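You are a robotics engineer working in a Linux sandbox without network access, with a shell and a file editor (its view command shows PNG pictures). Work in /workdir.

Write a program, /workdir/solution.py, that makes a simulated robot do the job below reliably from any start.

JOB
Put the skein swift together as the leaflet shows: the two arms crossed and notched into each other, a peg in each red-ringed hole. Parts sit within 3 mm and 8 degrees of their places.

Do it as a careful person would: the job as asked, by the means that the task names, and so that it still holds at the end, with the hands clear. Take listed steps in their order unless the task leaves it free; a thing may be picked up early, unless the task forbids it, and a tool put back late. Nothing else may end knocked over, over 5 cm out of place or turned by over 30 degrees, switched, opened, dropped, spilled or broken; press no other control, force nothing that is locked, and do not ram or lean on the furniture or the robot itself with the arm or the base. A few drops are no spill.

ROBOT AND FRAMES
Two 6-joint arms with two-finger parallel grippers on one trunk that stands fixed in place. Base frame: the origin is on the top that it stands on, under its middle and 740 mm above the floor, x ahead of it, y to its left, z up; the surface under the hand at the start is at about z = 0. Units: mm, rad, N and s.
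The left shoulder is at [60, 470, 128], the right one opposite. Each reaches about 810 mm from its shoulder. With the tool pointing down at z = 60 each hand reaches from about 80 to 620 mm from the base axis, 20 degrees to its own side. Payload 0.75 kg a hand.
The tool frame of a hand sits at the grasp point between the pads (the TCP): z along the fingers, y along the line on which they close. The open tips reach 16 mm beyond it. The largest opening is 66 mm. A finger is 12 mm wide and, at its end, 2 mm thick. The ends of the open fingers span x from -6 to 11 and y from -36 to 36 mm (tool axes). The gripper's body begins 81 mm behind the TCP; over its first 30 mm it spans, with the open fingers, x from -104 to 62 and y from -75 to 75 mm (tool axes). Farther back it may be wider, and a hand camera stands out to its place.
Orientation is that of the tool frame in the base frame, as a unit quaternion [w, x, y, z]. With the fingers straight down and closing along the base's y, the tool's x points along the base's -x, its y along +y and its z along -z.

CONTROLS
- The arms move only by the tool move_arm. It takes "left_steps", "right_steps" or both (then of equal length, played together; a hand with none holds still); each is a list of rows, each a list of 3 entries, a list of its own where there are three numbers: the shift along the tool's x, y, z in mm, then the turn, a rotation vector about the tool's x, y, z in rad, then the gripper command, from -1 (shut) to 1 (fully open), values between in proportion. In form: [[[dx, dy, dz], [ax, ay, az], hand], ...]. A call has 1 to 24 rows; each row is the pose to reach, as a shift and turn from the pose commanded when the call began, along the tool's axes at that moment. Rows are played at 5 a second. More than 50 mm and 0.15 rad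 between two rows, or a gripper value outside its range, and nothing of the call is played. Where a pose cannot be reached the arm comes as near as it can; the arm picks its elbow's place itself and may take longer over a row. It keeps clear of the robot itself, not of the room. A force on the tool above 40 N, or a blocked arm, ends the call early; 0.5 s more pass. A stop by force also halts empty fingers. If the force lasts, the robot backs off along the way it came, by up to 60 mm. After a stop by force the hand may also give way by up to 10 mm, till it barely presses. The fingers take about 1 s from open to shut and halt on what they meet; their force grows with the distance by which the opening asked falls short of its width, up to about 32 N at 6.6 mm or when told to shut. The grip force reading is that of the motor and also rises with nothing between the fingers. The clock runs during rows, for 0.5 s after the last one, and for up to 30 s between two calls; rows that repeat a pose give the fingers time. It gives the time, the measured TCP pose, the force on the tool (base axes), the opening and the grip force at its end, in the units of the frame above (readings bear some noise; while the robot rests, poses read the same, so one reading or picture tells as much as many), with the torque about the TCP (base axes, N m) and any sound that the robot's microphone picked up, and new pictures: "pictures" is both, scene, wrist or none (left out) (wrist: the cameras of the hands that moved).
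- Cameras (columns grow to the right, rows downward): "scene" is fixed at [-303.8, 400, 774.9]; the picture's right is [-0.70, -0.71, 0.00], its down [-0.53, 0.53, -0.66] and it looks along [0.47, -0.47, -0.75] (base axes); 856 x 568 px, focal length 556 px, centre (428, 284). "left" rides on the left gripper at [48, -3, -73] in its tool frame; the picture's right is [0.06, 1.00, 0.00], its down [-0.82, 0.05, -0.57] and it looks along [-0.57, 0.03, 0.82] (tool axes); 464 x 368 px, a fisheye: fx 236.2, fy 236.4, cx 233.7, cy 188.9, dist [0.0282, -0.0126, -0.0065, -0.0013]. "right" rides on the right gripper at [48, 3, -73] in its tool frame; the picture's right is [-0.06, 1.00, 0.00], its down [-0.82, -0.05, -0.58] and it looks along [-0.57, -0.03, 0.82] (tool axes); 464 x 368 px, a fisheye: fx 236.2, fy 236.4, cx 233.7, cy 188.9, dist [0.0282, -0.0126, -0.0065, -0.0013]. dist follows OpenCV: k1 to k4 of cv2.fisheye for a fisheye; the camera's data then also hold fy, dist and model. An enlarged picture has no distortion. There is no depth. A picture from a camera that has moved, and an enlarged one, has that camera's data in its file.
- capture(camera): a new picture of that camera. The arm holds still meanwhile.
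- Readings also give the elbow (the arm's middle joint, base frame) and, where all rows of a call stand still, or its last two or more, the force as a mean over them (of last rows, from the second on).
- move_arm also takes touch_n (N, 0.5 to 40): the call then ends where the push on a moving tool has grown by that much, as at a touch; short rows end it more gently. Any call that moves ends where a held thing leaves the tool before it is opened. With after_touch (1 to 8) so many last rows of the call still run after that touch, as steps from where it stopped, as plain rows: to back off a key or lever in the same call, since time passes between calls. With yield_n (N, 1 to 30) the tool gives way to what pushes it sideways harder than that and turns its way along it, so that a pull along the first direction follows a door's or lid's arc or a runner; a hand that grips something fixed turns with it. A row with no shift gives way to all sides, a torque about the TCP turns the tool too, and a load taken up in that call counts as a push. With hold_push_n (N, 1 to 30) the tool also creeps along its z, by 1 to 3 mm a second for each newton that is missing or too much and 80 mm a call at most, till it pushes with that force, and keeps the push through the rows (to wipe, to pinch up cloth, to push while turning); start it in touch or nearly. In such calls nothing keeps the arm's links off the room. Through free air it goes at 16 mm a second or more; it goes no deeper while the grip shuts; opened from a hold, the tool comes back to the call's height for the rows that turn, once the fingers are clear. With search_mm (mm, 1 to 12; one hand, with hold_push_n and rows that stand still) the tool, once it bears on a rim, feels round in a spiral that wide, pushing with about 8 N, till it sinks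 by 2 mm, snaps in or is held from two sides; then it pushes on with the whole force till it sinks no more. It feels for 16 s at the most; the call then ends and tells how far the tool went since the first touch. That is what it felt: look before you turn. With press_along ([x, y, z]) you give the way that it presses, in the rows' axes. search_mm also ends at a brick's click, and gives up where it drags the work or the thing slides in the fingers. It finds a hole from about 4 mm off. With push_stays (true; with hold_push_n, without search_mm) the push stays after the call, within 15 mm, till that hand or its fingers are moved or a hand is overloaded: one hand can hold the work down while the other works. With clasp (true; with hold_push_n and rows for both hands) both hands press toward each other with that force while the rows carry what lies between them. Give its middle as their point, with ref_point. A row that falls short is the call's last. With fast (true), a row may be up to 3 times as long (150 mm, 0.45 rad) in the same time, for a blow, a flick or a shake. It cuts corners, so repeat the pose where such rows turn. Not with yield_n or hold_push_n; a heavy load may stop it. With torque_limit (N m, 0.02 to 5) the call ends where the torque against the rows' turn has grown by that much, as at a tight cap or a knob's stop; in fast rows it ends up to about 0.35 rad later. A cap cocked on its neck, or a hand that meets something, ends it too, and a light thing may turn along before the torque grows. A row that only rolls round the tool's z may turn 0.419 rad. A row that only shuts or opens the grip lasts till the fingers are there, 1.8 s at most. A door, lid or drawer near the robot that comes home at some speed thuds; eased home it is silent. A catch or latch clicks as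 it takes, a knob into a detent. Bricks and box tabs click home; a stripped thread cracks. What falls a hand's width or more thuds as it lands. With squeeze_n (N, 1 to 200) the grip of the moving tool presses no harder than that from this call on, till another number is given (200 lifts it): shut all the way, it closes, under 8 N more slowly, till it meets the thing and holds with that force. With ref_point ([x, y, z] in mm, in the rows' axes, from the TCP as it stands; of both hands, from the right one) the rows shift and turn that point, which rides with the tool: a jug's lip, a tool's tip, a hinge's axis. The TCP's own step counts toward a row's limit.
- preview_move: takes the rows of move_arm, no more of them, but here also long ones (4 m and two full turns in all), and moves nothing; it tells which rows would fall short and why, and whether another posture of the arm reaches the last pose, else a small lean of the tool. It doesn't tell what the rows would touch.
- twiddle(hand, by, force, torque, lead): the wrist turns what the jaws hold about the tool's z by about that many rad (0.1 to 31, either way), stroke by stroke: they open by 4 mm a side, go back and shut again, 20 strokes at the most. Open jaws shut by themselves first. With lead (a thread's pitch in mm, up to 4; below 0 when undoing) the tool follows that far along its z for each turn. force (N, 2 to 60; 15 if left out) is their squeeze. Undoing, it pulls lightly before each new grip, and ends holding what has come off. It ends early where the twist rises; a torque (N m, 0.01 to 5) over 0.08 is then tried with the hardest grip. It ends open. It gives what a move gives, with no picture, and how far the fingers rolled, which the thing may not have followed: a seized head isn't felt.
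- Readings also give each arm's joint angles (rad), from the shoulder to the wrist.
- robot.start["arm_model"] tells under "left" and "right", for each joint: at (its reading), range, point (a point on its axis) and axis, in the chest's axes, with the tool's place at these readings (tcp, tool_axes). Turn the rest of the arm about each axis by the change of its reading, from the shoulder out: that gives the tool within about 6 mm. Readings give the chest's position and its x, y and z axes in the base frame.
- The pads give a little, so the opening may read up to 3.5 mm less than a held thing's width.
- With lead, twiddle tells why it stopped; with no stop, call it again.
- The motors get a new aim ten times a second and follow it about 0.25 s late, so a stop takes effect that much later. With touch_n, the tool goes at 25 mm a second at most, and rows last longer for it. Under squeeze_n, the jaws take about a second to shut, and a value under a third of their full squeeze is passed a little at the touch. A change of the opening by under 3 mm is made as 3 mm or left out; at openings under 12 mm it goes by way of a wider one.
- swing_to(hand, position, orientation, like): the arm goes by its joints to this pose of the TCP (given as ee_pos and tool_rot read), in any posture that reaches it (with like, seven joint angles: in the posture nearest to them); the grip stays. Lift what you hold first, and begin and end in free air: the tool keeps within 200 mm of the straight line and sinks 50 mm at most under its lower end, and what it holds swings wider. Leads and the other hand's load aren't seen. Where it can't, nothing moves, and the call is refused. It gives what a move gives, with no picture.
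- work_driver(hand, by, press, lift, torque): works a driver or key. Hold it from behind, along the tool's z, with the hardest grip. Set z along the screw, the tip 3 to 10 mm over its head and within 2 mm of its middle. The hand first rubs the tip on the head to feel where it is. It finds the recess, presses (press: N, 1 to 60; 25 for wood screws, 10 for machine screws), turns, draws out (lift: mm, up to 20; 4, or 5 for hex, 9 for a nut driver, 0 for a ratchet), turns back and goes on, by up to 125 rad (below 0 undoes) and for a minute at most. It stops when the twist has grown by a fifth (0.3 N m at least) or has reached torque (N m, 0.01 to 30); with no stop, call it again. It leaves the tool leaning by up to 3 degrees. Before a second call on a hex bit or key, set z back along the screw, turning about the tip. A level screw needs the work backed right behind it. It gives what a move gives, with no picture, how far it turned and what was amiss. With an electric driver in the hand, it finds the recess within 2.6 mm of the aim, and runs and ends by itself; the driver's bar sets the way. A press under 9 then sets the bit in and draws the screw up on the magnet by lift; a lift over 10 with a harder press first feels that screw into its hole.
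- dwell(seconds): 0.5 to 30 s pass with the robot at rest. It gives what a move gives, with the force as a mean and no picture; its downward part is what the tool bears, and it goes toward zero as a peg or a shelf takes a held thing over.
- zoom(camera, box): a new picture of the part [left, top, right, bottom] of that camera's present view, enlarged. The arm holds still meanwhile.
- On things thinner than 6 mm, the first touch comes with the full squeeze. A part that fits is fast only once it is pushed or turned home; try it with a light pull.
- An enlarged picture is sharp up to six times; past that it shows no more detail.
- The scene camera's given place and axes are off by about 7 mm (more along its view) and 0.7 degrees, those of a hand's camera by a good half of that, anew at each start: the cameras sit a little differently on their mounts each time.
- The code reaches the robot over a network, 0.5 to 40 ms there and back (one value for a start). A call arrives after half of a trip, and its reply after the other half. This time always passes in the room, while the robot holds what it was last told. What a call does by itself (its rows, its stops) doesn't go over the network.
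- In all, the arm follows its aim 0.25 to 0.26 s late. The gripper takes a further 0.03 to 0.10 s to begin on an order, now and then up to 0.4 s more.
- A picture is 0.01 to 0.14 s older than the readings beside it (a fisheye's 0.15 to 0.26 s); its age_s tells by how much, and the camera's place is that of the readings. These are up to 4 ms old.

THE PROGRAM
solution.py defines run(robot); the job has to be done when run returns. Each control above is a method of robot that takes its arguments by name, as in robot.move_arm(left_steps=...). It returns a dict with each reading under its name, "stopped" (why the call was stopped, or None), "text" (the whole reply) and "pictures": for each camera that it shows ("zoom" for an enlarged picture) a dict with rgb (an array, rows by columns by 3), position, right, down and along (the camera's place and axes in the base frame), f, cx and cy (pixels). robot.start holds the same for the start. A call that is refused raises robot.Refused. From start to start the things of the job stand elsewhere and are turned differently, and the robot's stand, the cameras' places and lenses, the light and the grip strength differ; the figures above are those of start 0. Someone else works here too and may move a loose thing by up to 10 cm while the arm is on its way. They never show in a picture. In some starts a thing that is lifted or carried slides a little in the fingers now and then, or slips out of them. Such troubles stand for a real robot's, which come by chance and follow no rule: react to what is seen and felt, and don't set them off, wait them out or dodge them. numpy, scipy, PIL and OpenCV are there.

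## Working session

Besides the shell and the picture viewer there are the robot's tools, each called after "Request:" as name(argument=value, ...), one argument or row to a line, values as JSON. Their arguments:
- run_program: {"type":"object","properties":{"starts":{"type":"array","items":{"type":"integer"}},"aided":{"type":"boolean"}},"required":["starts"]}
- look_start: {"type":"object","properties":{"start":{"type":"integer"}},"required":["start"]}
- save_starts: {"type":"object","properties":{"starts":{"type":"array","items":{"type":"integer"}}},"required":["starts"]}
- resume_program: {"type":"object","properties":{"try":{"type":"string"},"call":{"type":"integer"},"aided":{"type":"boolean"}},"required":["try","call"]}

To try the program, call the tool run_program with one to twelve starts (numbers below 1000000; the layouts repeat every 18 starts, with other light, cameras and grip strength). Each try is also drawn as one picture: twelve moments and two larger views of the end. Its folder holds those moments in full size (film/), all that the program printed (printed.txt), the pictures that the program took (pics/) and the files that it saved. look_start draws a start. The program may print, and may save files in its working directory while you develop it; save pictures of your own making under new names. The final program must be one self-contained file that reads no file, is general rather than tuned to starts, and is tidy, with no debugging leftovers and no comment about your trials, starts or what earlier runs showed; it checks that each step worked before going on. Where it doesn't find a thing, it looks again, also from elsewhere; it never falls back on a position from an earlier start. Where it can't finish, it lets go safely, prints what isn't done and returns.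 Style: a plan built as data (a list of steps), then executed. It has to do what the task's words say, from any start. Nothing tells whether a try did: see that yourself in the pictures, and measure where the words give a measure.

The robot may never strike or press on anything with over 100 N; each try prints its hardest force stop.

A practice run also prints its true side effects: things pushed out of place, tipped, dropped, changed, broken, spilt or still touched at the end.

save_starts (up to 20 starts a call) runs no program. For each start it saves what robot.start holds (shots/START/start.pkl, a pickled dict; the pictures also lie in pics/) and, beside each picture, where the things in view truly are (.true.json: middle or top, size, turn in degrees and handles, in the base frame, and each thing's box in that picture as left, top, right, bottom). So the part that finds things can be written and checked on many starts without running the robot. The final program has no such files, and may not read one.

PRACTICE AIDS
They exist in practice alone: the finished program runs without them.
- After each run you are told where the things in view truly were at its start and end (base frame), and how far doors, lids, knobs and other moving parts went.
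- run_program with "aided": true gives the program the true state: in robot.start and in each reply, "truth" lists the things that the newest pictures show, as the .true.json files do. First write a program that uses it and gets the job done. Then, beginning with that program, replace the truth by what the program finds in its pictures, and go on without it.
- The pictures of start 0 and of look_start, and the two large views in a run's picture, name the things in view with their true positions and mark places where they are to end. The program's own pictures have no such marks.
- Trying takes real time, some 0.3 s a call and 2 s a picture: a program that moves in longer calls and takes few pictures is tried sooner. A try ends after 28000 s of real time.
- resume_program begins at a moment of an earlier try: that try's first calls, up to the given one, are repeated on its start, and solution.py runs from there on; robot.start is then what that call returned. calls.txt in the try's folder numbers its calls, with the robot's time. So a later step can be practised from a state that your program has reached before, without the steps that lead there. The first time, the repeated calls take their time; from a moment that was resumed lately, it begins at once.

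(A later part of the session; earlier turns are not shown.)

```bash
cd /workdir && cat src/a_vision.py | head -330
```

```text
"""Assemble a skein swift: dark arm on the foot's pin, pale arm across it, four pegs in the ringed holes.

The parts are found by colour and then measured by fitting their outlines to the pictures. Each is fetched by the hand that can
do so with the least strain, and steered into its seat while that hand's camera sees both. The plan is at the end of the file.
Lengths are in mm and angles in rad, unless degrees are named.
"""
import copy
import itertools
from collections import namedtuple
from functools import partial

import cv2
import numpy as np
from scipy.optimize import least_squares
from scipy.spatial.transform import Rotation

UP = np.array([0.0, 0.0, 1.0])
DEG = np.pi / 180
PROBE = np.array([(0.0, 0, 0), (60, 0, 0), (0, 0, 60)])


# ---------------------------------------------------------------- rigid geometry

def unit(v):
    return v / (np.linalg.norm(v, axis=-1, keepdims=True) + 1e-12)


def wrap(angle):
    return (angle + np.pi) % (2 * np.pi) - np.pi


def turn(rotvec):
    return cv2.Rodrigues(np.asarray(rotvec, float))[0]


def rotvec_of(matrix):
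    return Rotation.from_matrix(matrix).as_rotvec()


def swing(a, b):
    """Shortest rotation that takes direction a to direction b."""
    axis = np.cross(a, b)
    return turn(unit(axis) * np.arctan2(np.linalg.norm(axis), a @ b))


def angle_between(a, b):
    return np.arctan2(np.linalg.norm(np.cross(a, b)), a @ b)


def about(axis, angles):
    """Rotations about the x, y or z axis (0, 1, 2), one for each angle."""
    angles = np.asarray(angles, float)
    i, j = (axis + 1) % 3, (axis + 2) % 3
    R = np.zeros(angles.shape + (3, 3))
    R[..., axis, axis] = 1
    R[..., i, i] = R[..., j, j] = np.cos(angles)
    R[..., j, i] = np.sin(angles)
    R[..., i, j] = -R[..., j, i]
    return R


class Pose:
    """A rigid placement with rotation R and position t, or a stack of such placements."""

    def __init__(self, R=None, t=(0, 0, 0)):
        self.R = np.eye(3) if R is None else np.asarray(R, float)
        self.t = np.asarray(t, float) + np.zeros(self.R.shape[:-1])

    @staticmethod
    def flat(x, y, z=0.0, yaw=0.0):
        return Pose(about(2, yaw), (x, y, z))

    def __call__(self, points):
        points = np.asarray(points, float)
        if self.R.ndim == 2:
            return points @ self.R.T + self.t
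        return points @ self.R.swapaxes(-1, -2) + self.t[..., None, :]

    def __matmul__(self, other):
        return Pose(self.R @ other.R, (self.R @ other.t[..., None])[..., 0] + self.t)

    def __getitem__(self, index):
        return Pose(self.R[index], self.t[index])

    def each(self, others):
        """Every one of this stack combined with every one of another."""
        return Pose(self.R[..., None, :, :], self.t[..., None, :]) @ others

    def inv(self):
        return Pose(self.R.T, -self.R.T @ self.t)

    def local(self, points):
        return (np.asarray(points, float) - self.t) @ self.R

    def shifted(self, by):
        return Pose(self.R, self.t + by)

    def turned(self, R, pivot):
        return Pose(R @ self.R, pivot + R @ (self.t - pivot))

    @property
    def axis(self):
        return self.R[..., 2]

    @property
    def yaw(self):
        return np.arctan2(self.R[1, 0], self.R[0, 0])


# ---------------------------------------------------------------- shapes of the parts

def line_points(a, b, step):
    a, b = np.asarray(a, float), np.asarray(b, float)
    n = max(1, int(round(np.linalg.norm(b - a) / step)))
    return a + ((np.arange(n) + 0.5) / n)[:, None] * (b - a), np.tile(unit(b - a), (n, 1))


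def circle_points(centre, radius, step):
    n = int(np.clip(2 * np.pi * radius / step, 16, 120))
    a = (np.arange(n) + 0.5) * 2 * np.pi / n
    radial = np.c_[np.cos(a), np.sin(a), np.zeros(n)]
    return np.asarray(centre, float) + radius * radial, np.cross(UP, radial)


def join(pieces):
    return np.vstack([p for p, _ in pieces]), np.vstack([t for _, t in pieces])


class Shape:
    """A solid with inside(points), edges(eye, step) and two corners of a box round it, all in its own frame."""
    MARCH = np.cumsum(np.linspace(0.7, 4.0, 56))

    def hides(self, points, eye):
        """Which points lie behind it: each line of sight is followed from where it enters the box."""
        rays = unit(eye - points) + 1e-9
        walls = (self.corners - points[:, None]) / rays[:, None]
        enter, leave = np.maximum(walls.min(1).max(1), 0), walls.max(1).min(1)
        behind = enter < np.minimum(leave, np.linalg.norm(eye - points, axis=1))
        behind[behind] = self.inside(points[behind, None] + rays[behind, None] * (enter[behind, None] + self.MARCH)[..., None]).any(1)
        return behind

    def outline(self, eye, step):
        points, tangents = self.edges(eye, step)
        seen = ~self.hides(points, eye)
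        return points[seen], tangents[seen]


class Turned(Shape):
    """A solid of revolution about z; profile rows are (radius, height, shows as a sharp rim)."""

    def __init__(self, profile):
        self.r, self.z, self.sharp = np.array(profile, float).T
        self.corners = np.array([(-self.r.max(), -self.r.max(), 0), (self.r.max(), self.r.max(), self.z[-1])])

    def inside(self, p):
        return np.hypot(p[..., 0], p[..., 1]) < np.interp(p[..., 2], self.z, self.r, 0, 0) - 0.12

    def edges(self, eye, step):
        pieces = []
        dr, dz = np.diff(np.r_[0, self.r, 0]), np.diff(np.r_[self.z[0], self.z, self.z[-1]])
        bearing, away = np.arctan2(eye[1], eye[0]), max(np.hypot(eye[0], eye[1]), 1e-6)
        for i, (r, z) in enumerate(zip(self.r, self.z)):
            points, tangents = circle_points((0, 0, z), r, step)
            out, up = (points[:, :2] @ eye[:2]) / r - r, eye[2] - z
            below, above = dz[i] * out - dr[i] * up > 0, dz[i + 1] * out - dr[i + 1] * up > 0
            convex = dr[i] * dz[i + 1] - dz[i] * dr[i + 1] > 0
            keep = ((below != above) & convex) | (below & above & (self.sharp[i] > 0))
            pieces.append((points[keep], tangents[keep]))
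            if i + 1 < len(self.r) and dz[i + 1] > 0.5:
                graze = (r + dr[i + 1] / dz[i + 1] * up) / away
                for side in (-1, 1) if abs(graze) < 1 else ():
                    a = bearing + side * np.arccos(graze)
                    radial = np.array([np.cos(a), np.sin(a), 0])
                    pieces.append(line_points(r * radial + z * UP, self.r[i + 1] * radial + self.z[i + 1] * UP, step))
        return join(pieces)


class Board(Shape):
    """A box standing on z = 0, with an optional notch across its middle and circles drawn on top."""

    def __init__(self, length, width, height, notch=0.0, notch_up=True, circles=()):
        self.half, self.side, self.height = length / 2, width / 2, height
        self.notch, self.notch_up, self.circles = notch / 2, notch_up, circles
        self.corners = np.array([(-self.half, -self.side, 0), (self.half, self.side, height)])

    def inside(self, p):
        x, y, z = np.abs(p[..., 0]), np.abs(p[..., 1]), p[..., 2]
        solid = (x < self.half - 0.1) & (y < self.side - 0.1) & (z > 0.1) & (z < self.height - 0.1)
        if self.notch:
            level = z - self.height / 2 if self.notch_up else self.height / 2 - z
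            solid &= ~((x < self.notch + 0.1) & (level > -0.1))
        return solid

    def edges(self, eye, step):
        L, n, h = self.half, self.notch, self.height
        section = [(-L, 0), (L, 0), (L, h)] + ([(n, h), (n, h / 2), (-n, h / 2), (-n, h)] if n else []) + [(-L, h)]
        if not self.notch_up:
            section = [(x, h - z) for x, z in section]
        pieces = []
        for (x0, z0), (x1, z1) in zip(section, section[1:] + section[:1]):
            pieces += [line_points((x0, y, z0), (x1, y, z1), 2 * step) for y in (-self.side, self.side)]
            pieces.append(line_points((x0, -self.side, z0), (x0, self.side, z0), step))
        pieces += [circle_points((x, y, z), r, step / 2) for x, y, z, r in self.circles]
        return join(pieces)


class Easel(Shape):
    """The leaflet: a sheet that leans back from the front edge of its base."""

    def __init__(self, width, depth, set_back, height):
        self.half, self.depth = width / 2, depth
        self.slant = np.hypot(set_back, height)
        self.face = Pose(about(0, -np.arctan2(set_back, height)), (0, -depth / 2, 0))

    def hides(self, points, eye):
        p, eye = self.face.local(points), self.face.local(eye)
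        through = p + (eye - p) * (p[:, 1] / (p[:, 1] - eye[1]))[:, None]
        return (p[:, 1] * np.sign(eye[1]) < -1) & (np.abs(through[:, 0]) < self.half) & (through[:, 2] < self.slant)

    def edges(self, eye, step):
        section = [self.face((0, 0, self.slant)), self.face.t, np.array([0, self.depth / 2, 0])]
        across = np.array([self.half, 0, 0])
        return join([line_points(p - across, p + across, 2 * step) for p in section] +
                    [line_points(a + side, b + side, 2 * step) for side in (across, -across) for a, b in zip(section, section[1:])])


class Group(Shape):
    """Several (shape, pose) that keep their places in one frame."""

    def __init__(self, members):
        self.members = members

    def hides(self, points, eye):
        return np.any([shape.hides(pose.local(points), pose.local(eye)) for shape, pose in self.members], 0)

    def edges(self, eye, step):
        pieces = [(pose, *shape.edges(pose.local(eye), step)) for shape, pose in self.members]
        return join([(pose(points), tangents @ pose.R.T) for pose, points, tangents in pieces])


ARM_LENGTH, ARM_WIDTH, ARM_HEIGHT, NOTCH = 320.0, 30.0, 20.0, 31.0
RING_AT, RING_RADIUS, HOLE_RADIUS = 115.0, 12.6, 4.4
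SEAT_HEIGHT, PIN_TOP, FOOT_RADIUS = 42.0, 76.0, 66.0
PEG_LENGTH, TENON = 85.0, 13.0
BLOCK_HEIGHT = 24.0
BLOCK_HOLES = [(x, y) for x in (-30.0, 30.0) for y in (-35.0, 35.0)]


def swift_arm(notch_up):
    circles = [(0, 0, ARM_HEIGHT / 2 if notch_up else ARM_HEIGHT, HOLE_RADIUS)]
    for end in (-1, 1):
        circles += [(end * x, 0, ARM_HEIGHT, HOLE_RADIUS) for x in (85.0, RING_AT, 145.0)]
        circles.append((end * RING_AT, 0, ARM_HEIGHT, RING_RADIUS))
    return Board(ARM_LENGTH, ARM_WIDTH, ARM_HEIGHT, NOTCH, notch_up, circles)


ARMS = {"dark": swift_arm(True), "pale": swift_arm(False)}
BLOCK = Board(110.0, 120.0, BLOCK_HEIGHT)
LEAFLET = Easel(420.0, 192.0, 141.0, 265.0)
FOOT = Turned([(65.9, 0, 0), (65.9, 7.2, 0), (64, 8.4, 0), (20, 18, 1), (12.4, 29, 0), (18, 38, 0), (18, 39.7, 0),
               (17, 39.71, 0), (17, 42, 1), (4, 42.01, 1), (4, 74.1, 0), (2.8, 76, 0)])
PEG = Turned([(2.8, 0, 0), (4, 1.8, 0), (4, 13, 0), (8.95, 13.01, 1), (8.95, 19, 0), (7, 27, 0), (6.95, 63, 0),
              (10.9, 73.4, 0), (10.7, 80.9, 0), (5.5, 84.8, 0), (1, 85, 0)])


# ---------------------------------------------------------------- pictures

def camera_pose(picture):
    u, _, vt = np.linalg.svd(np.array([picture[k] for k in ("right", "down", "along")], float).T)
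    return Pose(u @ vt, picture["position"])


class View:
    """One picture, of the scene camera or of a hand's; hidden marks the pixels that the robot itself covers."""

    def __init__(self, picture, hand=None):
        self.rgb, self.hand = np.ascontiguousarray(picture["rgb"], dtype=np.uint8), hand
        self.pose = camera_pose(picture)
        self.focal = np.array([picture["f"], picture.get("fy", picture["f"])], float)
        self.centre = np.array([picture["cx"], picture["cy"]], float) - 0.5
        self.fisheye = np.asarray(picture["dist"], float) if picture.get("model") == "fisheye" else None
        self.size = np.array(self.rgb.shape[1::-1])
        self.hidden = np.zeros(self.rgb.shape[:2], np.uint8)
        self.lab = cv2.cvtColor(self.rgb.astype(np.float32) / 255, cv2.COLOR_RGB2Lab)
        soft = cv2.GaussianBlur(self.lab, (0, 0), 0.8)
        self.slopes = [cv2.Sobel(soft, cv2.CV_32F, dx, 1 - dx, scale=1 / 8) for dx in (1, 0)]

    @property
    def eye(self):
        return self.pose.t

    def bend(self, angle):
        return angle * (1 + sum(k * angle ** (2 * i + 2) for i, k in enumerate(self.fisheye)))

    def project(self, points):
        p = self.pose.local(points)
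        if self.fisheye is None:
            return p[..., :2] / np.maximum(p[..., 2:], 1.0) * self.focal + self.centre
        off = np.linalg.norm(p[..., :2], axis=-1, keepdims=True) + 1e-9
        return p[..., :2] / off * self.bend(np.minimum(np.arctan2(off, p[..., 2:]), 1.45)) * self.focal + self.centre

    def hide(self, polygon):
        """Mark what lies behind a closed polygon in space."""
        border = np.vstack([np.linspace(a, b, 12) for a, b in zip(polygon, np.roll(polygon, -1, 0))])
        pixels = np.round(np.clip(self.project(border), -2e4, 2e4)).astype(np.int32)
        cv2.fillPoly(self.hidden, [pixels], 1)
        cv2.polylines(self.hidden, [pixels], True, 1, 7)

    def hide_balls(self, centres, radii):
        depths = self.pose.local(centres)[:, 2]
        for pixel, radius, depth in zip(self.project(centres), radii, depths):
            if depth > radius:
                cv2.circle(self.hidden, (int(pixel[0]), int(pixel[1])), int(self.focal[0] * radius / depth), 1, -1)

    def without(self, bodies):
        """The same view with some convex bodies hidden, each given by points on it."""
        view = copy.copy(self)
        view.hidden = self.hidden.copy()
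        for points in bodies:
            pixels = self.project(points)[self.pose.local(points)[:, 2] > 15]
            if len(pixels):
                cv2.fillConvexPoly(view.hidden, cv2.convexHull(np.clip(pixels, -2e4, 2e4).astype(np.int32)), 1)
        return view

    def box_round(self, points):
        """The picture's part that holds these points, as a box to zoom on."""
        pixels = self.project(points)
        low, high = np.clip(pixels.min(0), 0, self.size - 40), np.clip(pixels.max(0), 40, self.size)
        middle, half = (low + high) / 2, np.maximum((high - low) / 2, 20)
        return [int(round(v)) for v in np.r_[np.maximum(middle - half, 0), np.minimum(middle + half, self.size)]]
```

```bash
cd /workdir && sed -n 331,600p src/a_vision.py
```

```text
    def shows(self, pixels, border=3):
        inside = ((pixels > border) & (pixels < self.size - 1 - border)).all(-1)
        at = np.clip(np.round(pixels), 0, self.size - 1).astype(int)
        return inside & (self.hidden[at[..., 1], at[..., 0]] == 0)

    @staticmethod
    def sample(image, pixels):
        flat = np.asarray(pixels, np.float32).reshape(-1, 2)
        padded = np.pad(flat, ((0, -len(flat) % 1024), (0, 0))).reshape(-1, 1024, 2)
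        values = cv2.remap(image, padded, None, cv2.INTER_LINEAR, borderMode=cv2.BORDER_REPLICATE)
        return values.reshape(-1, *image.shape[2:])[:len(flat)].reshape(*pixels.shape[:-1], *image.shape[2:])

    def contrast(self, pixels, normals):
        """Colour change per pixel across the given normals."""
        along = [self.sample(slope, pixels) * normals[..., k:k + 1] for k, slope in enumerate(self.slopes)]
        return np.linalg.norm(along[0] + along[1], axis=-1)

    def edge_offsets(self, pixels, normals, reach):
        """For each pixel, the offset along its normal of the best edge within reach, and that edge's strength."""
        step = max(0.5, reach / 16)
        offsets = np.arange(-reach - step, reach + 1.5 * step, step)
        spots = pixels[:, None] + normals[:, None] * offsets[:, None]
        sideways = normals[:, None, ::-1] * [1.2, -1.2]
        s = sum(self.contrast(spots + k * sideways, normals[:, None]) for k in (-1, 0, 1)) / 3
        left, mid, right = s[:, :-2], s[:, 1:-1], s[:, 2:]
        peak = (mid >= left) & (mid > right) & self.shows(spots[:, 1:-1], 1)
        merit = np.where(peak, mid / (mid + 4.0) * np.exp(-0.6 * (offsets[1:-1] / reach) ** 2), 0)
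        rows, best = np.arange(len(pixels)), merit.argmax(1)
        a, b, c = left[rows, best], mid[rows, best], right[rows, best]
        fine = np.clip(0.5 * (a - c) / np.minimum(a - 2 * b + c, -1e-6), -0.5, 0.5)
        return offsets[1:-1][best] + fine * step, np.where(merit[rows, best] > 0, b, 0.0)


# ---------------------------------------------------------------- fitting a shape to pictures

def in_sight(view, points, others):
    """Which points are in the picture and not behind any of the other (shape, pose)."""
    seen = view.shows(view.project(points)) & (view.pose.local(points)[:, 2] > 15)
    for shape, pose in others:
        seen[seen] = ~shape.hides(pose.local(points[seen]), pose.local(view.eye))
    return seen


def contour(view, shape, pose, others=(), spacing=5.0):
    """Visible edge points of a placed shape: in its own frame, as pixels, and their normals in the picture."""
    scale = view.focal[0] / max(np.linalg.norm(pose.t - view.eye), 100.0)
    points, tangents = shape.outline(pose.local(view.eye), np.clip(spacing / scale, 0.8, 6.0))
    seen = in_sight(view, pose(points), others)
    pixels = view.project(pose(points[seen]))
    direction = unit(view.project(pose(points[seen] + 0.2 * tangents[seen])) - pixels)
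    return points[seen], pixels, direction[:, ::-1] * [1, -1]


class Fit:
    """A fitted pose; support is the share of the visible outline that lies on an edge, spread the position's error."""

    def __init__(self, pose, support=0.0, spread=np.inf, count=0):
        self.pose, self.support, self.spread, self.count = pose, support, spread, count


def refine(views, shape, pose, reaches=(10, 6, 3, 2), others=(), give=(4, 4, 30), shift=30.0):
    """Pull the outline of a shape onto the edges in the pictures.

    give (degrees about the shape's own axes) and shift (mm) say how far the first guess may be off.
    """
    start = pose
    firmness = 1 / np.r_[np.multiply(give, DEG), shift * np.ones(3)]
    probes = np.diag([1e-4] * 3 + [1e-2] * 3)

    def moved(base, x):
        return Pose(base.R @ turn(x[:3]), base.t + x[3:])

    for reach in np.repeat(reaches, 2):
        marks = []
        for view in views:
            points, pixels, normals = contour(view, shape, pose, others)
            if len(points):
                offsets, strength = view.edge_offsets(pixels, normals, reach)
                marks.append((view, points, pixels + normals * offsets[:, None], normals, strength))
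        if sum(len(mark[1]) for mark in marks) < 12:
            return Fit(start)

        def misses(p):
            return np.concatenate([((v.project(p(pts)) - aim) * n).sum(1) for v, pts, aim, n, _ in marks])

        strength = np.concatenate([mark[4] for mark in marks])
        trust = strength ** 2 / (strength ** 2 + 2.5 ** 2)
        miss = misses(pose)
        slope = np.array([(misses(moved(pose, probe)) - miss) / probe.sum() for probe in probes]).T
        drift = np.r_[rotvec_of(start.R.T @ pose.R), pose.t - start.t]
        x = np.zeros(6)
        for scale in (reach, reach / 2, reach / 4, reach / 5, reach / 5):
            weight = trust / (1 + ((miss + slope @ x) / scale) ** 2) / (3 * scale) ** 2
            normal = slope.T @ (slope * weight[:, None]) + np.diag(firmness ** 2)
            x = -np.linalg.solve(normal, slope.T @ (weight * miss) + firmness ** 2 * drift)
        pose = moved(pose, x)
    on_edge = (np.abs(miss + slope @ x) < 1.0) & (strength > 1.5)
    return Fit(pose, on_edge.mean(), np.sqrt(np.trace(np.linalg.inv(normal)[3:, 3:])), len(miss))


def edge_map(view, width):
    """For eight directions, how well an edge of that direction is met within width pixels."""
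    gx, gy = view.slopes
    xx, xy, yy = (gx * gx).sum(2), (gx * gy).sum(2), (gy * gy).sum(2)
    maps = []
    for a in np.arange(8) * np.pi / 8:
        power = np.maximum(xx * np.cos(a) ** 2 + xy * np.sin(2 * a) + yy * np.sin(a) ** 2, 0)
        merit = power / (power + 3.0 ** 2) * (power / (xx + yy + 1e-6)) ** 3
        merit = cv2.dilate(merit.astype(np.float32), np.ones((2 * width + 1,) * 2, np.uint8))
        maps.append(np.where(view.hidden > 0, 0.3, cv2.GaussianBlur(merit, (0, 0), width / 2)))
    return np.pad(np.array(maps), ((0, 0), (1, 1), (1, 1)), constant_values=0.3)


def slide(view, shape, guesses, plane, slack, others, keep=3):
    """The best places for a shape when each of the guessed poses is slid up to slack mm along the plane's x and y."""
    scale = view.focal[0] / np.linalg.norm(guesses[0].t - view.eye)
    step = max(slack / 14, 1.5, 1.5 / scale)
    maps = edge_map(view, int(np.clip(round(0.6 * step * scale), 1, 8)))
    ticks = np.arange(-slack, slack + step / 2, step)
    shifts = np.array([(x, y, 0) for x in ticks for y in ticks if np.hypot(x, y) <= slack * 1.05]) @ plane.T
    found = []
    for guess in guesses:
        points, _, normals = contour(view, shape, guess, others, spacing=8.0)
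        if len(points) < 12:
            continue
        pick = np.linspace(0, len(points) - 1, min(len(points), 220)).astype(int)
        lane = np.round(np.arctan2(normals[pick, 1], normals[pick, 0]) * 8 / np.pi).astype(int) % 8
        at = np.clip(np.round(view.project(guess(points[pick]) + shifts[:, None])), -1, view.size).astype(int) + 1
        merit = maps[lane, at[..., 1], at[..., 0]].mean(1)
        found += [(merit[i], guess.shifted(shifts[i])) for i in np.argsort(-merit)[:40]]
    best = []
    for _, place in sorted(found, key=lambda item: -item[0]):
        if len(best) < keep and all(np.abs(place(PROBE) - other(PROBE)).max() > 2.5 * step for other in best):
            best.append(place)
    return best


def match(view, shape, guesses, slack, others, plane=np.eye(3)):
    """Find a shape within slack mm of one of the guessed poses, which may also be a little off in tilt and height."""
    def polish(guess, reaches):
        return refine([view], shape, guess, reaches, others, (3, 3, 10), (30, 30, 10))

    fits = [(polish(place, (8, 5, 3)), place.t[2]) for place in slide(view, shape, guesses, plane, slack, others)]
    if not fits:
        return Fit(guesses[0])
    best, _ = max(fits, key=lambda item: item[0].support - 0.02 * ((item[0].pose.t[2] - item[1]) / 10) ** 2)
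    return polish(best.pose, (4, 2))


# ---------------------------------------------------------------- searching the whole table by colour

def ramp(values, low, high):
    return np.clip((values - low) / (high - low), 0, 1)


def grid(xs, ys, zs):
    return np.array(list(itertools.product(xs, ys, zs)), float)


def both(*values):
    return [sign * v for v in values for sign in (-1, 1)]


def colours(view):
    """For each pixel, how much it looks like each material; nothing where the robot's black body is."""
    lab = cv2.GaussianBlur(view.lab, (0, 0), 0.7)
    known = (view.hidden == 0) & (lab[..., 0] > 14)
    ground = view.project(grid(range(-20, 450, 12), range(-420, 421, 12), [0]))
    tones = view.sample(lab, ground)[view.shows(ground)] if view.shows(ground).sum() > 100 else lab[known]
    tones = tones[tones[:, 0] >= np.percentile(tones[:, 0], 20)]
    L, a, b = np.moveaxis(lab - np.median(tones[tones[:, 1] <= np.percentile(tones[:, 1], 55)], axis=0), -1, 0)
    red, wood = ramp(lab[..., 1], 24, 36), ramp(a + 0.5 * b, 6, 15)
    paper = ramp(a, 3, 6) * ramp(a + b, 30, 22) * known
    white = cv2.blur(paper * lab[..., 0] ** 3, (41, 41)) / (cv2.blur(paper * lab[..., 0] ** 2, (41, 41)) + 1e-3)
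    classes = {"red": red, "wood": wood, "yellow": ramp(b, 8, 17) * wood * (1 - red), "dim": ramp(-L, 4, 14) * (1 - wood),
               "table": ramp(np.hypot(a, 0.6 * b), 7, 3) * ramp(-L, 35, 25), "paper": paper * ramp(lab[..., 0] / (white + 1), 0.7, 0.85)}
    return {name: (share * known).astype(np.float32) for name, share in classes.items()}


ARM_LOOKS = [("red", 1.0, np.vstack([circle_points((x, 0, 20), 7.6, 9)[0][::2] for x in both(RING_AT)])),
             ("red", -0.5, grid(both(30, 70), [0], [20])),
             ("wood", 0.6, grid(both(25, 45, 65, 97, 133, 154), both(7), [20])),
             ("wood", -0.4, np.vstack([grid(both(20, 80, 140), both(36), [10]), grid(both(185), [0], [10])]))]
OVERTURNED_ARM_LOOKS = [("wood", 1.3, grid(both(25, 45, 65, 97, 115, 133, 154), both(4), [20])),
                        ("wood", -1.0, np.vstack([grid(both(20, 80, 140), both(36), [10]), grid(both(178), both(0, 5), [15])]))]
BLOCK_LOOKS = [("yellow", 1.5, grid(both(15, 46), both(17, 50), [24])),
               ("wood", -1.2, np.vstack([grid(both(75), both(0, 45), [12]), grid(both(0, 40), both(80), [12])]))]
FOOT_LOOKS = [("dim", 1.0, np.vstack([circle_points((0, 0, 10), r, 30)[0] for r in (40, 56)])),
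              ("table", 0.3, circle_points((0, 0, 0), 84, 30)[0]),
              ("dim", -1.0, circle_points((0, 0, 0), 84, 30)[0]),
              ("yellow", 0.6, circle_points((0, 0, 42), 10, 30)[0])]
DRAWINGS = [(-175, 178, -95, 178), (-160, 158, -110, 158), (-160, 198, -110, 198), (-55, 220, 55, 182), (95, 170, 175, 225),
            (110, 165, 185, 160), (-175, 55, -90, 28), (-160, 22, -110, 30), (-55, 80, 55, 42), (-40, 35, 40, 88),
            (-20, 42, 20, 42), (90, 64, 180, 64), (135, 35, 135, 95)]
INK = np.vstack([line_points((x0, 0, z0), (x1, 0, z1), 18)[0] for x0, z0, x1, z1 in DRAWINGS])
SHEET = grid(np.linspace(-195, 195, 15), [0], np.linspace(15, 285, 11))
LEAFLET_LOOKS = [("paper", 2.0, LEAFLET.face(SHEET[np.linalg.norm(SHEET[:, None] - INK, axis=-1).min(1) > 26])),
                 ("paper", -2.0, LEAFLET.face(INK))]
LYING_PEG_LOOKS = [("wood", 1.5, grid(range(15, 81, 8), both(3), [10])),
                   ("wood", -1.5, np.vstack([grid(range(5, 90, 20), both(24), [5]), grid([-18, 103], both(5), [5])]))]
TABLE_STEP = 5.0
TABLE_X, TABLE_Y = np.arange(-450, 800, TABLE_STEP), np.arange(-650, 650, TABLE_STEP)


def likely_places(view, looks, turns, centre, radius, keep=3):
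    """The (score, pose) of the places on the table, within radius of centre, where the picture's colours best fit a thing's looks."""
    classes, plans = colours(view), {}
    x, y = np.meshgrid(TABLE_X, TABLE_Y, indexing="ij")
    margin = 60

    def from_above(name, height):
        height = round(height) if height < 50 else round(height, -1)
        if (name, height) not in plans:
            points = np.stack([x, y, np.full_like(x, height)], -1)
            pixels = view.project(points)
            seen = view.shows(pixels) & (view.pose.local(points)[..., 2] > 20)
            plans[name, height] = np.pad(view.sample(classes[name], pixels) * seen, margin)
        return plans[name, height]

    scores = np.zeros((len(turns),) + x.shape, np.float32)
    for score, yaw in zip(scores, turns):
        for name, weight, points in looks:
            cells = np.round(points @ about(2, yaw).T / TABLE_STEP).astype(int)[:, :2] + margin
            for (i, j), height in zip(cells, points[:, 2]):
                score += from_above(name, height)[i:i + x.shape[0], j:j + x.shape[1]] * np.float32(weight / len(points))
    best, places = np.where(np.hypot(x - centre[0], y - centre[1]) < radius, scores.max(0), -np.inf), []
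    for _ in range(keep):
        i, j = np.unravel_index(best.argmax(), best.shape)
        places.append((best[i, j], Pose.flat(x[i, j], y[i, j], 0, turns[scores[:, i, j].argmax()])))
        best[np.hypot(x - x[i, j], y - y[i, j]) < 45] = -np.inf
    return places


def colours_at(view, points, others):
    """L, a and b of those points that are in sight."""
    return view.sample(view.lab, view.project(points))[in_sight(view, points, others)].T
```

```bash
cd /workdir && cat src/c_table.py
```

```text
# ---------------------------------------------------------------- what stands on the table

def solid(centre, half, radius=0.0, R=None):
    """A box with these half sizes, widened by radius across its z: with no width of its own, a cylinder."""
    return Pose(R, centre), np.array(half, float), radius


def pillar(x, y, radius, height):
    return solid((x, y, height / 2), (0, 0, height / 2), radius)


def rod(a, b, radius):
    return solid((a + b) / 2, (0, 0, np.linalg.norm(b - a) / 2), radius, swing(UP, unit(b - a)))


def distances(points, solids):
    """Signed distance of each point from each solid."""
    flat, columns = points.reshape(-1, 3).astype(np.float32), []
    for pose, half, radius in solids:
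        x, y, z = np.abs((flat - pose.t.astype(np.float32)) @ pose.R.astype(np.float32)).T - half.astype(np.float32)[:, None]
        across = np.hypot(np.maximum(x, 0), np.maximum(y, 0)) + np.minimum(np.maximum(x, y), 0) - np.float32(radius)
        columns.append(np.hypot(np.maximum(across, 0), np.maximum(z, 0)) + np.minimum(np.maximum(across, z), 0))
    return np.stack(columns, -1).reshape(*points.shape[:-1], -1)


def upright(pose, pivot=(0, 0, 0)):
    """The pose stood exactly level about one of its points, unless it clearly leans."""
    return pose.turned(swing(pose.axis, UP), pose(pivot)) if angle_between(pose.axis, UP) < 9 * DEG else pose


def tool_down(yaw, lean):
    """Tool rotation with the fingers leaning from straight down toward yaw, and the camera on the opposite side."""
    return about(2, yaw) @ about(1, -np.asarray(lean, float)) @ np.diag([-1.0, 1, -1])


def grasp(lean, pad, point):
    """The tool's pose in a part's frame that puts a spot between the pads on a point of the part."""
    R = tool_down(0.0, lean * DEG)
    return Pose(R, point - R @ pad)


def rocked(pivot=(0, 0, 0), x=(0,), y=(0,), z=(0,)):
    """A stack of poses: turned about a pivot by each combination of these angles, in degrees about x, y and z."""
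    x, y, z = grid(x, y, z).T * DEG
    R = about(2, z) @ about(1, y) @ about(0, x)
    return Pose(R, pivot - R @ pivot)


def rolled(degrees, height=0.0):
    """The pose of a bar that is rolled about its length, with its lowest edge at some height above the table."""
    R = about(0, degrees * DEG)
    return Pose(R, (height + np.abs(R[2]) @ (0, ARM_WIDTH / 2, ARM_HEIGHT / 2)) * UP - R @ (0, 0, ARM_HEIGHT / 2))


class Thing:
    """A loose thing. It is at place on its base, which is another thing, a hand, or None for the table.

    It is searched for by its looks, in each of its turns, as far as it roams; wobble serves to find it again and sways to
    follow it. tilt_error says how well a picture tells its tilt about x and y. stay names the time that it has spent at one place.

    A part is taken with one of its grasps, in any of its spins, and the fingers then read within its widths. Its handholds only
    serve to lay it elsewhere, in one of its rests: a pose to let it go in, and the pose that it then falls to.
    Each grasp, handhold and rest comes with a reluctance to use it.
    """
    shape = looks = solids = tilt_error = None
    turns, roams, least_score, at_rest, pivot = np.zeros(1), np.inf, 0.8, Pose(), (0, 0, 0)
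    wobble = sways = rocked()
    stays = itertools.count()

    def __init__(self, name):
        self.name, self.base, self.place, self.riders = name, None, Pose(), []
        self.lost, self.stay = True, None

    @property
    def pose(self):
        return self.base.pose @ self.place if self.base else self.place

    @property
    def stance(self):
        """The pose to go by in taking it."""
        return upright(self.pose, self.pivot)

    @property
    def root(self):
        return self.base.root if isinstance(self.base, Thing) else self

    def family(self):
        """Itself and all that sits on it."""
        return [self] + [member for rider in self.riders for member in rider.family()]

    def put(self, pose):
        """Note where it was seen; what it sits on and what sits on it go along."""
        if isinstance(self.base, Thing):
            self.base.put(pose @ self.place.inv())
        else:
            self.place = self.base.pose.inv() @ pose if self.base else pose

    def move_to(self, base, place):
        if self.base:
            self.base.riders.remove(self)
        if base:
            base.riders.append(self)
        self.base, self.place, self.lost, self.stay = base, place, False, next(self.stays)

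    def hulls(self, margin):
        """Points round each of its solids."""
        corners = grid([-1, 0, 1], [-1, 0, 1], both(1))[:, None]
        return [(self.pose @ pose)((corners * half + circle_points((0, 0, 0), radius + margin, 99)[0]).reshape(-1, 3))
                for pose, half, radius in self.solids]

    def could_be(self, view, fit, others):
        return True


class Foot(Thing):
    shape, looks, least_score, tilt_error, top = FOOT, FOOT_LOOKS, 0.7, (0.6, 0.6), PIN_TOP
    solids = [pillar(0, 0, FOOT_RADIUS, 16), pillar(0, 0, 19, SEAT_HEIGHT), pillar(0, 0, 4, PIN_TOP)]


class Block(Thing):
    shape, looks, least_score, tilt_error = BLOCK, BLOCK_LOOKS, 1.0, (1.0, 1.0)
    turns, wobble = np.arange(0, 180, 10) * DEG, rocked(z=[-10, -5, 0, 5, 10, 80, 85, 90, 95, 100])
    solids = [solid((0, 0, BLOCK_HEIGHT / 2), (55, 60, BLOCK_HEIGHT / 2))]


class Leaflet(Thing):
    shape, looks, least_score, tilt_error = LEAFLET, LEAFLET_LOOKS, 0.65, (3.0, 3.0)
    turns, wobble = np.arange(0, 360, 6) * DEG, rocked(z=[-4, 0, 4])
    solids = [solid(LEAFLET.face((0, 0, 150)), (218, 5, 158), R=LEAFLET.face.R), solid((0, 45, 85), (130, 55, 85))]


class Arm(Thing):
    """A bar of the swift. It is held beside its notch, so that the camera looks down on its middle hole.

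    If it has fallen on its side or back, it is righted a quarter turn at a time, by letting it go tilted past its balance.
    """
    looks, tilt_error, top = ARM_LOOKS, (4.0, 0.6), ARM_HEIGHT
    turns, wobble = np.arange(0, 180, 3) * DEG, rocked(z=range(-9, 10, 3))
    solids = [solid((0, 0, ARM_HEIGHT / 2), (ARM_LENGTH / 2, ARM_WIDTH / 2, ARM_HEIGHT / 2))]
    balls = np.array([(x, y, 10, 11.5) for x in np.linspace(-151, 151, 19) for y in (-6, 6)])
    spins = Pose.flat(0, 0, 0, [0, np.pi])
    grasps = [(grasp(lean, (3.5, 0, 9), (30, 0, 12.5)), 0.0) for lean in (-25, -12, 0, 12, 25)]
    handholds = [(grasp(lean, (3.5, 0, 9), (x, 0, 12.5)), abs(x) / 15) for lean in (-38, -20, 0, 20, 38) for x in both(30, 55, 80)]
    handholds += [(rolled(roll).inv() @ Pose.flat(0, 0, 0, yaw) @ grasp(lean, (3.5, 0, 9), (x, 0, height)), 0.0)
                  for roll, height in ((90, 22.5), (180, 12.5)) for yaw in (0, np.pi) for lean in (-15, 0, 15) for x in both(32)]
    lies = [Pose(), rolled(90), Pose.flat(0, 0, 0, np.pi) @ rolled(90), rolled(180)]
    rests = [(Pose(), Pose(), 0.0), (rolled(43), Pose.flat(0, 11), 10.0), (rolled(114, 36), rolled(90), 20.0)]
    widths, least_opening, opening = (16, 33), 37.0, 48.0
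    pivot, clear_of_tips, lift, creep, stir_reach, patience = (0, 0, ARM_HEIGHT), 24.0, 45.0, 0.4, 4.0, 3
    sways = rocked(pivot, y=range(-12, 13, 3), z=range(-6, 7, 3))
    close_up, seat_view = grid([-75, 160], both(25), [ARM_HEIGHT]), grid([0], both(130), [ARM_HEIGHT])

    def __init__(self, name, tone):
        super().__init__(name)
        self.shape, self.tone = ARMS[tone], tone

    def could_be(self, view, fit, others):
        """Red rings have to show on top unless it is overturned, and its wood's tone has to be right: reddish for the dark one."""
        lie = max(self.lies, key=lambda lie: lie.R[2] @ fit.pose.R[2])
        level = fit.pose @ lie.inv()
        _, redness, _ = colours_at(view, level(ARM_LOOKS[0][2]), others)
        _, a, b = colours_at(view, level(ARM_LOOKS[2][2]), others)
        ringed, dark = 2 * np.sum(redness > 24) >= len(redness), 2 * np.sum(a > 0.45 * b - 2.5) > len(a)
        return ringed == (lie is self.lies[0]) and dark == (self.tone == "dark")

    def pushes(self, sense):
        """Tool poses in its frame with the shut fingers against a side, to turn it in that sense, and the way that each pushes."""
        yaw, lean, x = grid(range(0, 360, 30), (-20, 0, 20, 35), both(80, 140)).T
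        R, ways = tool_down(yaw * DEG, lean * DEG), np.outer(np.sign(x * sense), (0, 1, 0))
        tools = Pose(R, np.c_[x, 0 * x, 0 * x + 7] - 45 * ways - R @ (3.5, 0, 14))
        tips = np.vstack([FINGER_BALLS, FINGER_BALLS * (1, -1, 1, 1)])
        gaps = (distances(tools(tips[:, :3]), self.solids)[..., 0] - tips[:, 3]).min(1, keepdims=True)
        return tools.shifted(gaps * ways), ways


class Peg(Thing):
    """A peg. It is held with a leaning hand, so that the camera sees its tenon: by its knob, or if need be by its shaft."""
    shape, looks, at_rest = PEG, LYING_PEG_LOOKS, Pose(about(1, 88 * DEG), (0, 0, 8.4))
    turns, roams = np.arange(0, 360, 10) * DEG, 220.0
    solids = [pillar(0, 0, 10.9, PEG_LENGTH)]
    balls = np.array([(0, 0, 4, 4.5)] + [(0, 0, z, 10.5) for z in (20, 38, 56, 75)])
    spins = Pose.flat(0, 0, 0, np.arange(0, 360, 15) * DEG)
    grasps = ([(grasp(lean, (3.5, 0, -1), (0, 0, 77)), 0.0) for lean in (22, 31, 40)] +
              [(grasp(lean, (3.5, 0, 11.5), (0, 0, 48)), 5.0) for lean in (55, 65)])
    handholds = grasps[:3] + [(grasp(lean, (3.5, 0, 11.5), (0, 0, 48)) @ flip, 0.0) for lean in (65, 90, 115)
                              for flip in (Pose(), Pose.flat(7, 0, 0, np.pi))]
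    rests = [(at_rest, at_rest, 0.0), (Pose(), Pose(), 40.0)]
    widths, least_opening, opening = (7, 24), 32.0, 42.0
    pivot, clear_of_tips, lift, creep, stir_reach, patience = (0, 0, 77), 28.0, 35.0, 1.0, 2.0, 6
    wobble = sways = rocked(pivot, x=range(-12, 13, 3), y=range(-28, 29, 4))
    close_up, seat_view = grid(both(22), both(22), [-5, PEG_LENGTH]), grid(both(45), both(45), [TENON])

    def could_be(self, view, fit, others):
        """Much of its outline has to show, as it is small and plain."""
        return fit.support > 0.7

    def put(self, pose):
        """It has play in its hole, so it does not take its base along."""
        self.place = self.base.pose.inv() @ pose if self.base else pose

    @property
    def stance(self):
        """When it lies, its x is taken to point down."""
        pose = super().stance
        return pose if pose.axis[2] > 0.9 else pose @ Pose.flat(0, 0, 0, np.arctan2(-pose.R[2, 1], -pose.R[2, 0]))


Sighting = namedtuple("Sighting", "arm stay reading R t tilt_error")


class Table:
    """The robot's picture of the table: what stands where, and how its arms get past it."""

    def __init__(self, robot):
        self.robot = robot
        self.hands = [Hand(robot, "left"), Hand(robot, "right")]
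        self.foot, self.block, self.leaflet = Foot("foot"), Block("peg block"), Leaflet("leaflet")
        self.dark, self.pale = Arm("dark arm", "dark"), Arm("pale arm", "pale")
        self.pegs = [Peg(f"peg {i + 1}") for i in range(4)]
        for peg, (x, y) in zip(self.pegs, BLOCK_HOLES):
            peg.move_to(self.block, Pose.flat(x, y, BLOCK_HEIGHT - TENON))
        self.things = [self.foot, self.dark, self.pale, self.block, self.leaflet] + self.pegs
        self.fixtures = [pillar(0, 0, 54, 110), rod(np.array([0.0, 0, 80]), np.array([-230.0, 0, 780]), 36)]
        for hand in self.hands:
            x, y, _ = hand.shoulder
            self.fixtures += [pillar(x, y, 117, 55), pillar(x, y, 82, 100), solid((x - 120, y, 32), (85, 55, 32))]
        self.sightings, self.anchors, self.places, self.scene_shift = [], {}, {}, np.zeros(2)
        self.active = self.hands[0]
        self.chance = np.random.default_rng(0)

    def known(self, but=()):
        return [thing for thing in self.things if not thing.root.lost and thing not in but]

    # -- keeping clear

    def obstacles(self, hand, load):
        """(owner, solid) of everything that this hand could run into; the other arm makes way unless it holds a part."""
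        found = [("table", solid((0, 0, -50), (3e3, 3e3, 50))), (hand, pillar(*hand.shoulder[:2], 62, 190))]
        found += [("fixture", fixture) for fixture in self.fixtures]
        for other in self.hands:
            if other is not hand:
                _, fore, tool = other.links(other.q if other.load else PARKED)
                found += [(other, part) for part in (pillar(*other.shoulder[:2], 62, 190), rod(other.shoulder, fore.t, 50),
                                                     rod(fore.t, tool(-HAND_LENGTH * UP), 55), rod(tool(-240 * UP), tool(20 * UP), 115))]
        return found + [(thing, (thing.pose @ pose, half, radius)) for thing in self.known([load, hand.load])
                        for pose, half, radius in thing.solids]

    def clearance(self, hand, q, opening=None, load=None, hold=None, touching=()):
        """How far the arm and a load are from anything, in each posture; fingers and load may be at the touching things.

        With no opening given, the hand is taken as it is now.
        """
        if opening is None:
            opening, load, hold = max(hand.width, hand.opening) + 6, hand.load, hand.load and hand.load.place
        centres, radii = hand.balls(q, opening)
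        tips = len(radii) - 2 * len(FINGER_BALLS)
        if load:
            centres = np.concatenate([centres, (hand.forward(q) @ hold)(load.balls[:, :3])], -2)
            radii = np.r_[radii, load.balls[:, 3]]
        owners, solids = zip(*self.obstacles(hand, load))
        gaps = distances(centres, solids) - radii[:, None].astype(np.float32)
        gaps[..., :len(UPPER_BALLS), owners.index(hand)] = np.inf
        gaps[..., tips:, [i for i, owner in enumerate(owners) if owner in touching]] = np.inf
        return gaps.min((-1, -2))

    def strain(self, hand, tools, *carrying, touching=(), room=25.0):
        """How awkward each tool pose is for this hand; infinite if it cannot be had."""
        q = hand.inverse(tools)
        wrist = tools.t - HAND_LENGTH * tools.axis - hand.shoulder
        span, spare = np.linalg.norm(wrist, axis=-1), np.minimum(q - JOINT_LOW, JOINT_HIGH - q)
        possible = (span < 602) & (spare > 0).all(-1)
        gap = np.full(span.shape, -1.0)
        if possible.any():
            gap[possible] = self.clearance(hand, q[possible], *carrying, touching=touching)
        excess = [(span - 580) / 5, (span - 545) / 22, (span - 400) / 200, (170 - np.linalg.norm(wrist[..., :2], axis=-1)) / 40,
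                  (0.3 - spare.min(-1)) / 0.12, (5 - gap) / 1.5, 3 * (1 - gap / room), np.abs(q[..., 3]) / 0.8, np.abs(q[..., WRIST_ROLL]) / 4]
        excess += [(2 - np.linalg.norm(tools.R - bad.R, axis=(-1, -2)) / 0.4) * (np.linalg.norm(tools.t - bad.t, axis=-1) < 110)
                   for bad in hand.shunned]
        return np.where(gap > 0, sum(np.maximum(x, 0) ** 2 for x in excess), np.inf)

    def route(self, hand, goal):
        """Postures to pass through on the way to goal, well clear of everything; less room will do only right by its ends."""
        start, ends = hand.q, np.array([hand.q, goal])
        end_gaps, end_points = self.clearance(hand, ends), hand.forward(ends)(2.5 * PROBE)
        travel = np.linalg.norm(np.diff(hand.balls(np.linspace(start, goal, 9), 0)[0], axis=0), axis=-1).max(1).sum()
        share = np.linspace(0, 1, int(np.clip(travel / 22, 8, 36)))[:, None]

        def rate(vias):
            """The cost of each way, and by how much it falls short of ample and of bare room."""
            knots = np.concatenate([np.tile(start, (len(vias), 1, 1)), vias, np.tile(goal, (len(vias), 1, 1))], 1)
            q = knots[:, :-1, None] + share * np.diff(knots, axis=1)[:, :, None]
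            gaps, tools = self.clearance(hand, q), hand.forward(q)
            away = np.linalg.norm(tools(2.5 * PROBE)[..., None, :, :] - end_points, axis=-1).max(-1)
            allowed = (end_gaps - 1.5 + 0.3 * away).min(-1)
            ample, fair, bare = (np.maximum(np.minimum(allowed, room) - gaps, 0).max((1, 2)) for room in (30, 17, 5))
            stride = np.linalg.norm(np.diff(knots, axis=1) * (500, 500, 350, 150, 200, 120), axis=-1)[..., None] / len(share)
            height = tools.t[..., 2] / 300 if hand.load else 0
            return (stride * (1 + height + (np.maximum(32 - gaps, 0) / 6) ** 2)).sum((1, 2)) + 300 * fair, ample, bare

        straight = np.linspace(start, goal, 4)[None, 1:3]
        if not rate(straight)[1][0]:
            return [goal]
        raised = np.array([(0, -up, -bend, 0, up + bend, 0) for up in (0, 0.15, 0.35, 0.6, 0.9) for bend in (0.2, 0, -0.3, -0.6)])
        vias = np.concatenate([straight + raised[:, None], ends + raised[:, None]])
        for spread in (0.3, 0.2, 0.15, 0.1, 0.05, 0.0):
            vias = np.clip(vias, JOINT_LOW, JOINT_HIGH)
            cost, _, bare = rate(vias)
            best = vias[np.argsort(cost)[:4]]
            vias = np.concatenate([best, np.repeat(best, 7, 0) + self.chance.normal(0, spread, (28, 2, 6)) * (0.6, 0.6, 1, 1, 1, 1.5)])
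        if bare[cost.argmin()] > 1:
            raise Trouble(f"there is no free way for the {hand.side} arm")
        return [*best[0], goal]

    def travel(self, hand, q):
        """Take a hand to posture q, after the other one has got out of its way."""
        for other in self.hands:
            if other is not hand and not other.load:
                self.park(other)
        self.active, hand.goal = hand, hand.forward(q)
        for posture in self.route(hand, q):
            hand.move(posture, 20.0 if hand.load else 30.0)

    def park(self, hand):
        if not hand.parked:
            self.active = hand
            for posture in self.route(hand, PARKED):
                hand.move(posture, 30.0)

    def go_and_face(self, hand, point, distance, unlike=()):
        """Bring the hand's camera to look at a point from some distance, turned otherwise than the unlike tool poses."""
        yaws, leans = np.meshgrid(np.arange(0, 360, 20) * DEG, np.array([-25, -12, 0, 15, 30]) * DEG)
        R = tool_down(yaws.ravel(), leans.ravel())
        tools = Pose(R, point - R @ (hand.mount.t + distance * unit(np.array([-0.3, 0, 1]))))
        cost = self.strain(hand, tools, room=60.0)
        for earlier in unlike:
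            cost += 6 * np.maximum(1.2 - np.linalg.norm(rotvec_of(R @ earlier.R.T), axis=1), 0)
        if np.isinf(cost.min()):
            return False
        self.travel(hand, hand.inverse(tools[cost.argmin()]))
        return True

    # -- seeing

    def scene(self):
        """A new picture of the scene camera, enlarged round the table."""
        box = View(self.robot.start["pictures"]["scene"]).box_round(grid([-400, 700], both(480), [0, 250]))
        view = View(self.robot.zoom(camera="scene", box=box)["pictures"]["zoom"])
        view.pose = view.pose.shifted(np.r_[self.scene_shift, 0])
        view.hide_balls(np.linspace((0, 0, 30), (-230, 0, 780), 40), np.r_[48, 45, 40, np.full(37, 26)])
        for hand in self.hands:
            view.hide_balls(*hand.balls(hand.q, hand.width))
        return view

    def others(self, members):
        return [(other.shape, other.pose) for other in self.known(members)]

    def learn(self):
        """Fit both arms' joint offsets, and where things stood in each stay, to all that was seen.

        They stand level on the table, and the scene camera has their places right but for a common shift.
        """
        arm, stay, readings, R, t, tilt_errors = map(np.array, zip(*self.sightings))
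        stays = sorted({*stay, *self.anchors})
        anchors = np.array([self.anchors.get(key, (np.nan, np.nan)) for key in stays])
        index, far = np.searchsorted(stays, stay), np.linalg.norm(t, axis=1, keepdims=True)
        shoulders = np.array([hand.shoulder - self.hands[0].shoulder for hand in self.hands])

        def seen(offsets):
            return (self.hands[0].forward(readings + offsets[arm]) @ Pose(R, t)).shifted(shoulders[arm])

        def misses(x):
            shift, places, poses = x[12:14], x[14:].reshape(-1, 2), seen(x[:12].reshape(2, 6) * OFFSET_SPREAD)
            errors = np.c_[poses.t[:, 2:] / (2 + 0.004 * far), poses.R[:, 2, 1::-1] / (tilt_errors * DEG),
                           (poses.t[:, :2] - places[index]) / (1.5 + 0.015 * far)]
            return np.r_[errors.ravel(), np.nan_to_num(anchors + shift - places).ravel() / 5, shift / 12, x[:12]]

        offsets, places = np.array([hand.offsets for hand in self.hands]), anchors + self.scene_shift
        places[index] = seen(offsets).t[:, :2]
        x = np.r_[(offsets / OFFSET_SPREAD).ravel(), self.scene_shift, places.ravel()]
        for loss in ("soft_l1", "cauchy"):
            x = least_squares(misses, x, loss=loss, f_scale=2.0, x_scale=np.r_[np.ones(12), np.full(len(x) - 12, 5)], max_nfev=15).x
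        for hand, offsets in zip(self.hands, x[:12].reshape(2, 6)):
            hand.offsets = offsets * OFFSET_SPREAD
        self.scene_shift, self.places = x[12:14], dict(zip(stays, x[14:].reshape(-1, 2)))

    def reconcile(self):
        """Put each thing where all sightings together have it."""
        for thing in self.known():
            if thing.stay in self.places:
                thing.put(Pose.flat(*self.places[thing.stay], 0, thing.pose.yaw))

    def accept(self, view, thing, pose):
        """Take a pose as seen; a thing that stands upright on the table also teaches the arms their joint offsets."""
        hand = view.hand
        if hand is None:
            pose = pose.shifted((view.eye - pose.t) * (thing.at_rest.t[2] - pose.t[2]) / (view.eye[2] - pose.t[2]))
            self.anchors[thing.stay] = pose.t[:2] - self.scene_shift
        elif thing.tilt_error and thing.base is None and pose.axis[2] > 0.9:
            seen = hand.pose.inv() @ pose
            self.sightings.append(Sighting(self.hands.index(hand), thing.stay, hand.reading, seen.R, seen.t, thing.tilt_error))
            self.learn()
            view.pose, pose = hand.pose @ hand.mount, hand.pose @ seen
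        thing.put(pose)

    def fit_near(self, view, members, guess, slack):
        """The fit of a thing, and of the riders listed after it, within slack of a guess; None if it does not show there."""
        thing, others = members[0], self.others(members)
        shape = Group([(member.shape, thing.pose.inv() @ member.pose) for member in members])
        fit = match(view, shape, guess @ thing.wobble, slack, others)
        good = fit.support > 0.6 and fit.count > 40 and fit.spread < 20 and abs(fit.pose.t[2] - guess.t[2]) < 28
        return fit if good and (thing.base or thing.could_be(view, fit, others)) else None

    def spot(self, view, thing, slack):
        """Find a thing, with the pegs in it, within slack of where it is thought to be."""
        fit = self.fit_near(view, [thing] + [peg for peg in thing.riders if peg in self.pegs], upright(thing.pose), slack)
        if fit:
            self.accept(view, thing, fit.pose)
        return bool(fit)

    def search(self, view, thing):
        """Look all over a picture for a thing and what sits on it."""
        members, laden = thing.family(), thing.riders and not thing.lost
        looks = [(name, weight, (thing.pose.inv() @ member.pose)(points)) for member in members
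                 if member is thing or member not in self.pegs for name, weight, points in member.looks]
        rest = view.without([hull for other in self.known(members) for hull in other.hulls(3)])
        turns = thing.pose.yaw + np.arange(-45, 45, 3) * DEG if laden else thing.turns
        places = likely_places(rest, looks, turns, thing.pose.t, thing.roams)
        fits = [(score, self.fit_near(view, members, guess @ thing.at_rest, 12)) for score, guess in places if score > thing.least_score]
        fits = [(score * fit.support, fit.pose) for score, fit in fits if fit]
        if fits:
            thing.move_to(None, thing.pose)
            self.accept(view, thing, max(fits, key=lambda item: item[0])[1])
        return bool(fits)

    def track(self, view, thing, pivot=(0, 0, 0), afresh=False):
        """Follow a thing that has hardly moved near its pivot; a held one may have slid or swung between the fingers."""
        others, held = self.others([thing]), thing.base in self.hands
        guess = thing.pose if held else upright(thing.pose, pivot)
        fit = refine([view], thing.shape, guess, (12, 6, 3, 2), others, (2, 2, 3), 4.0)
        if afresh or fit.support < 0.72:
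            plane = thing.base.pose.R @ about(0, np.pi / 2) if held else np.eye(3)
            fit = max(fit, match(view, thing.shape, guess @ thing.sways, 12, others, plane), key=lambda found: found.support)
        found = fit.support > 0.55 and fit.count > 30
        if found:
            thing.put(fit.pose)
        return found
```

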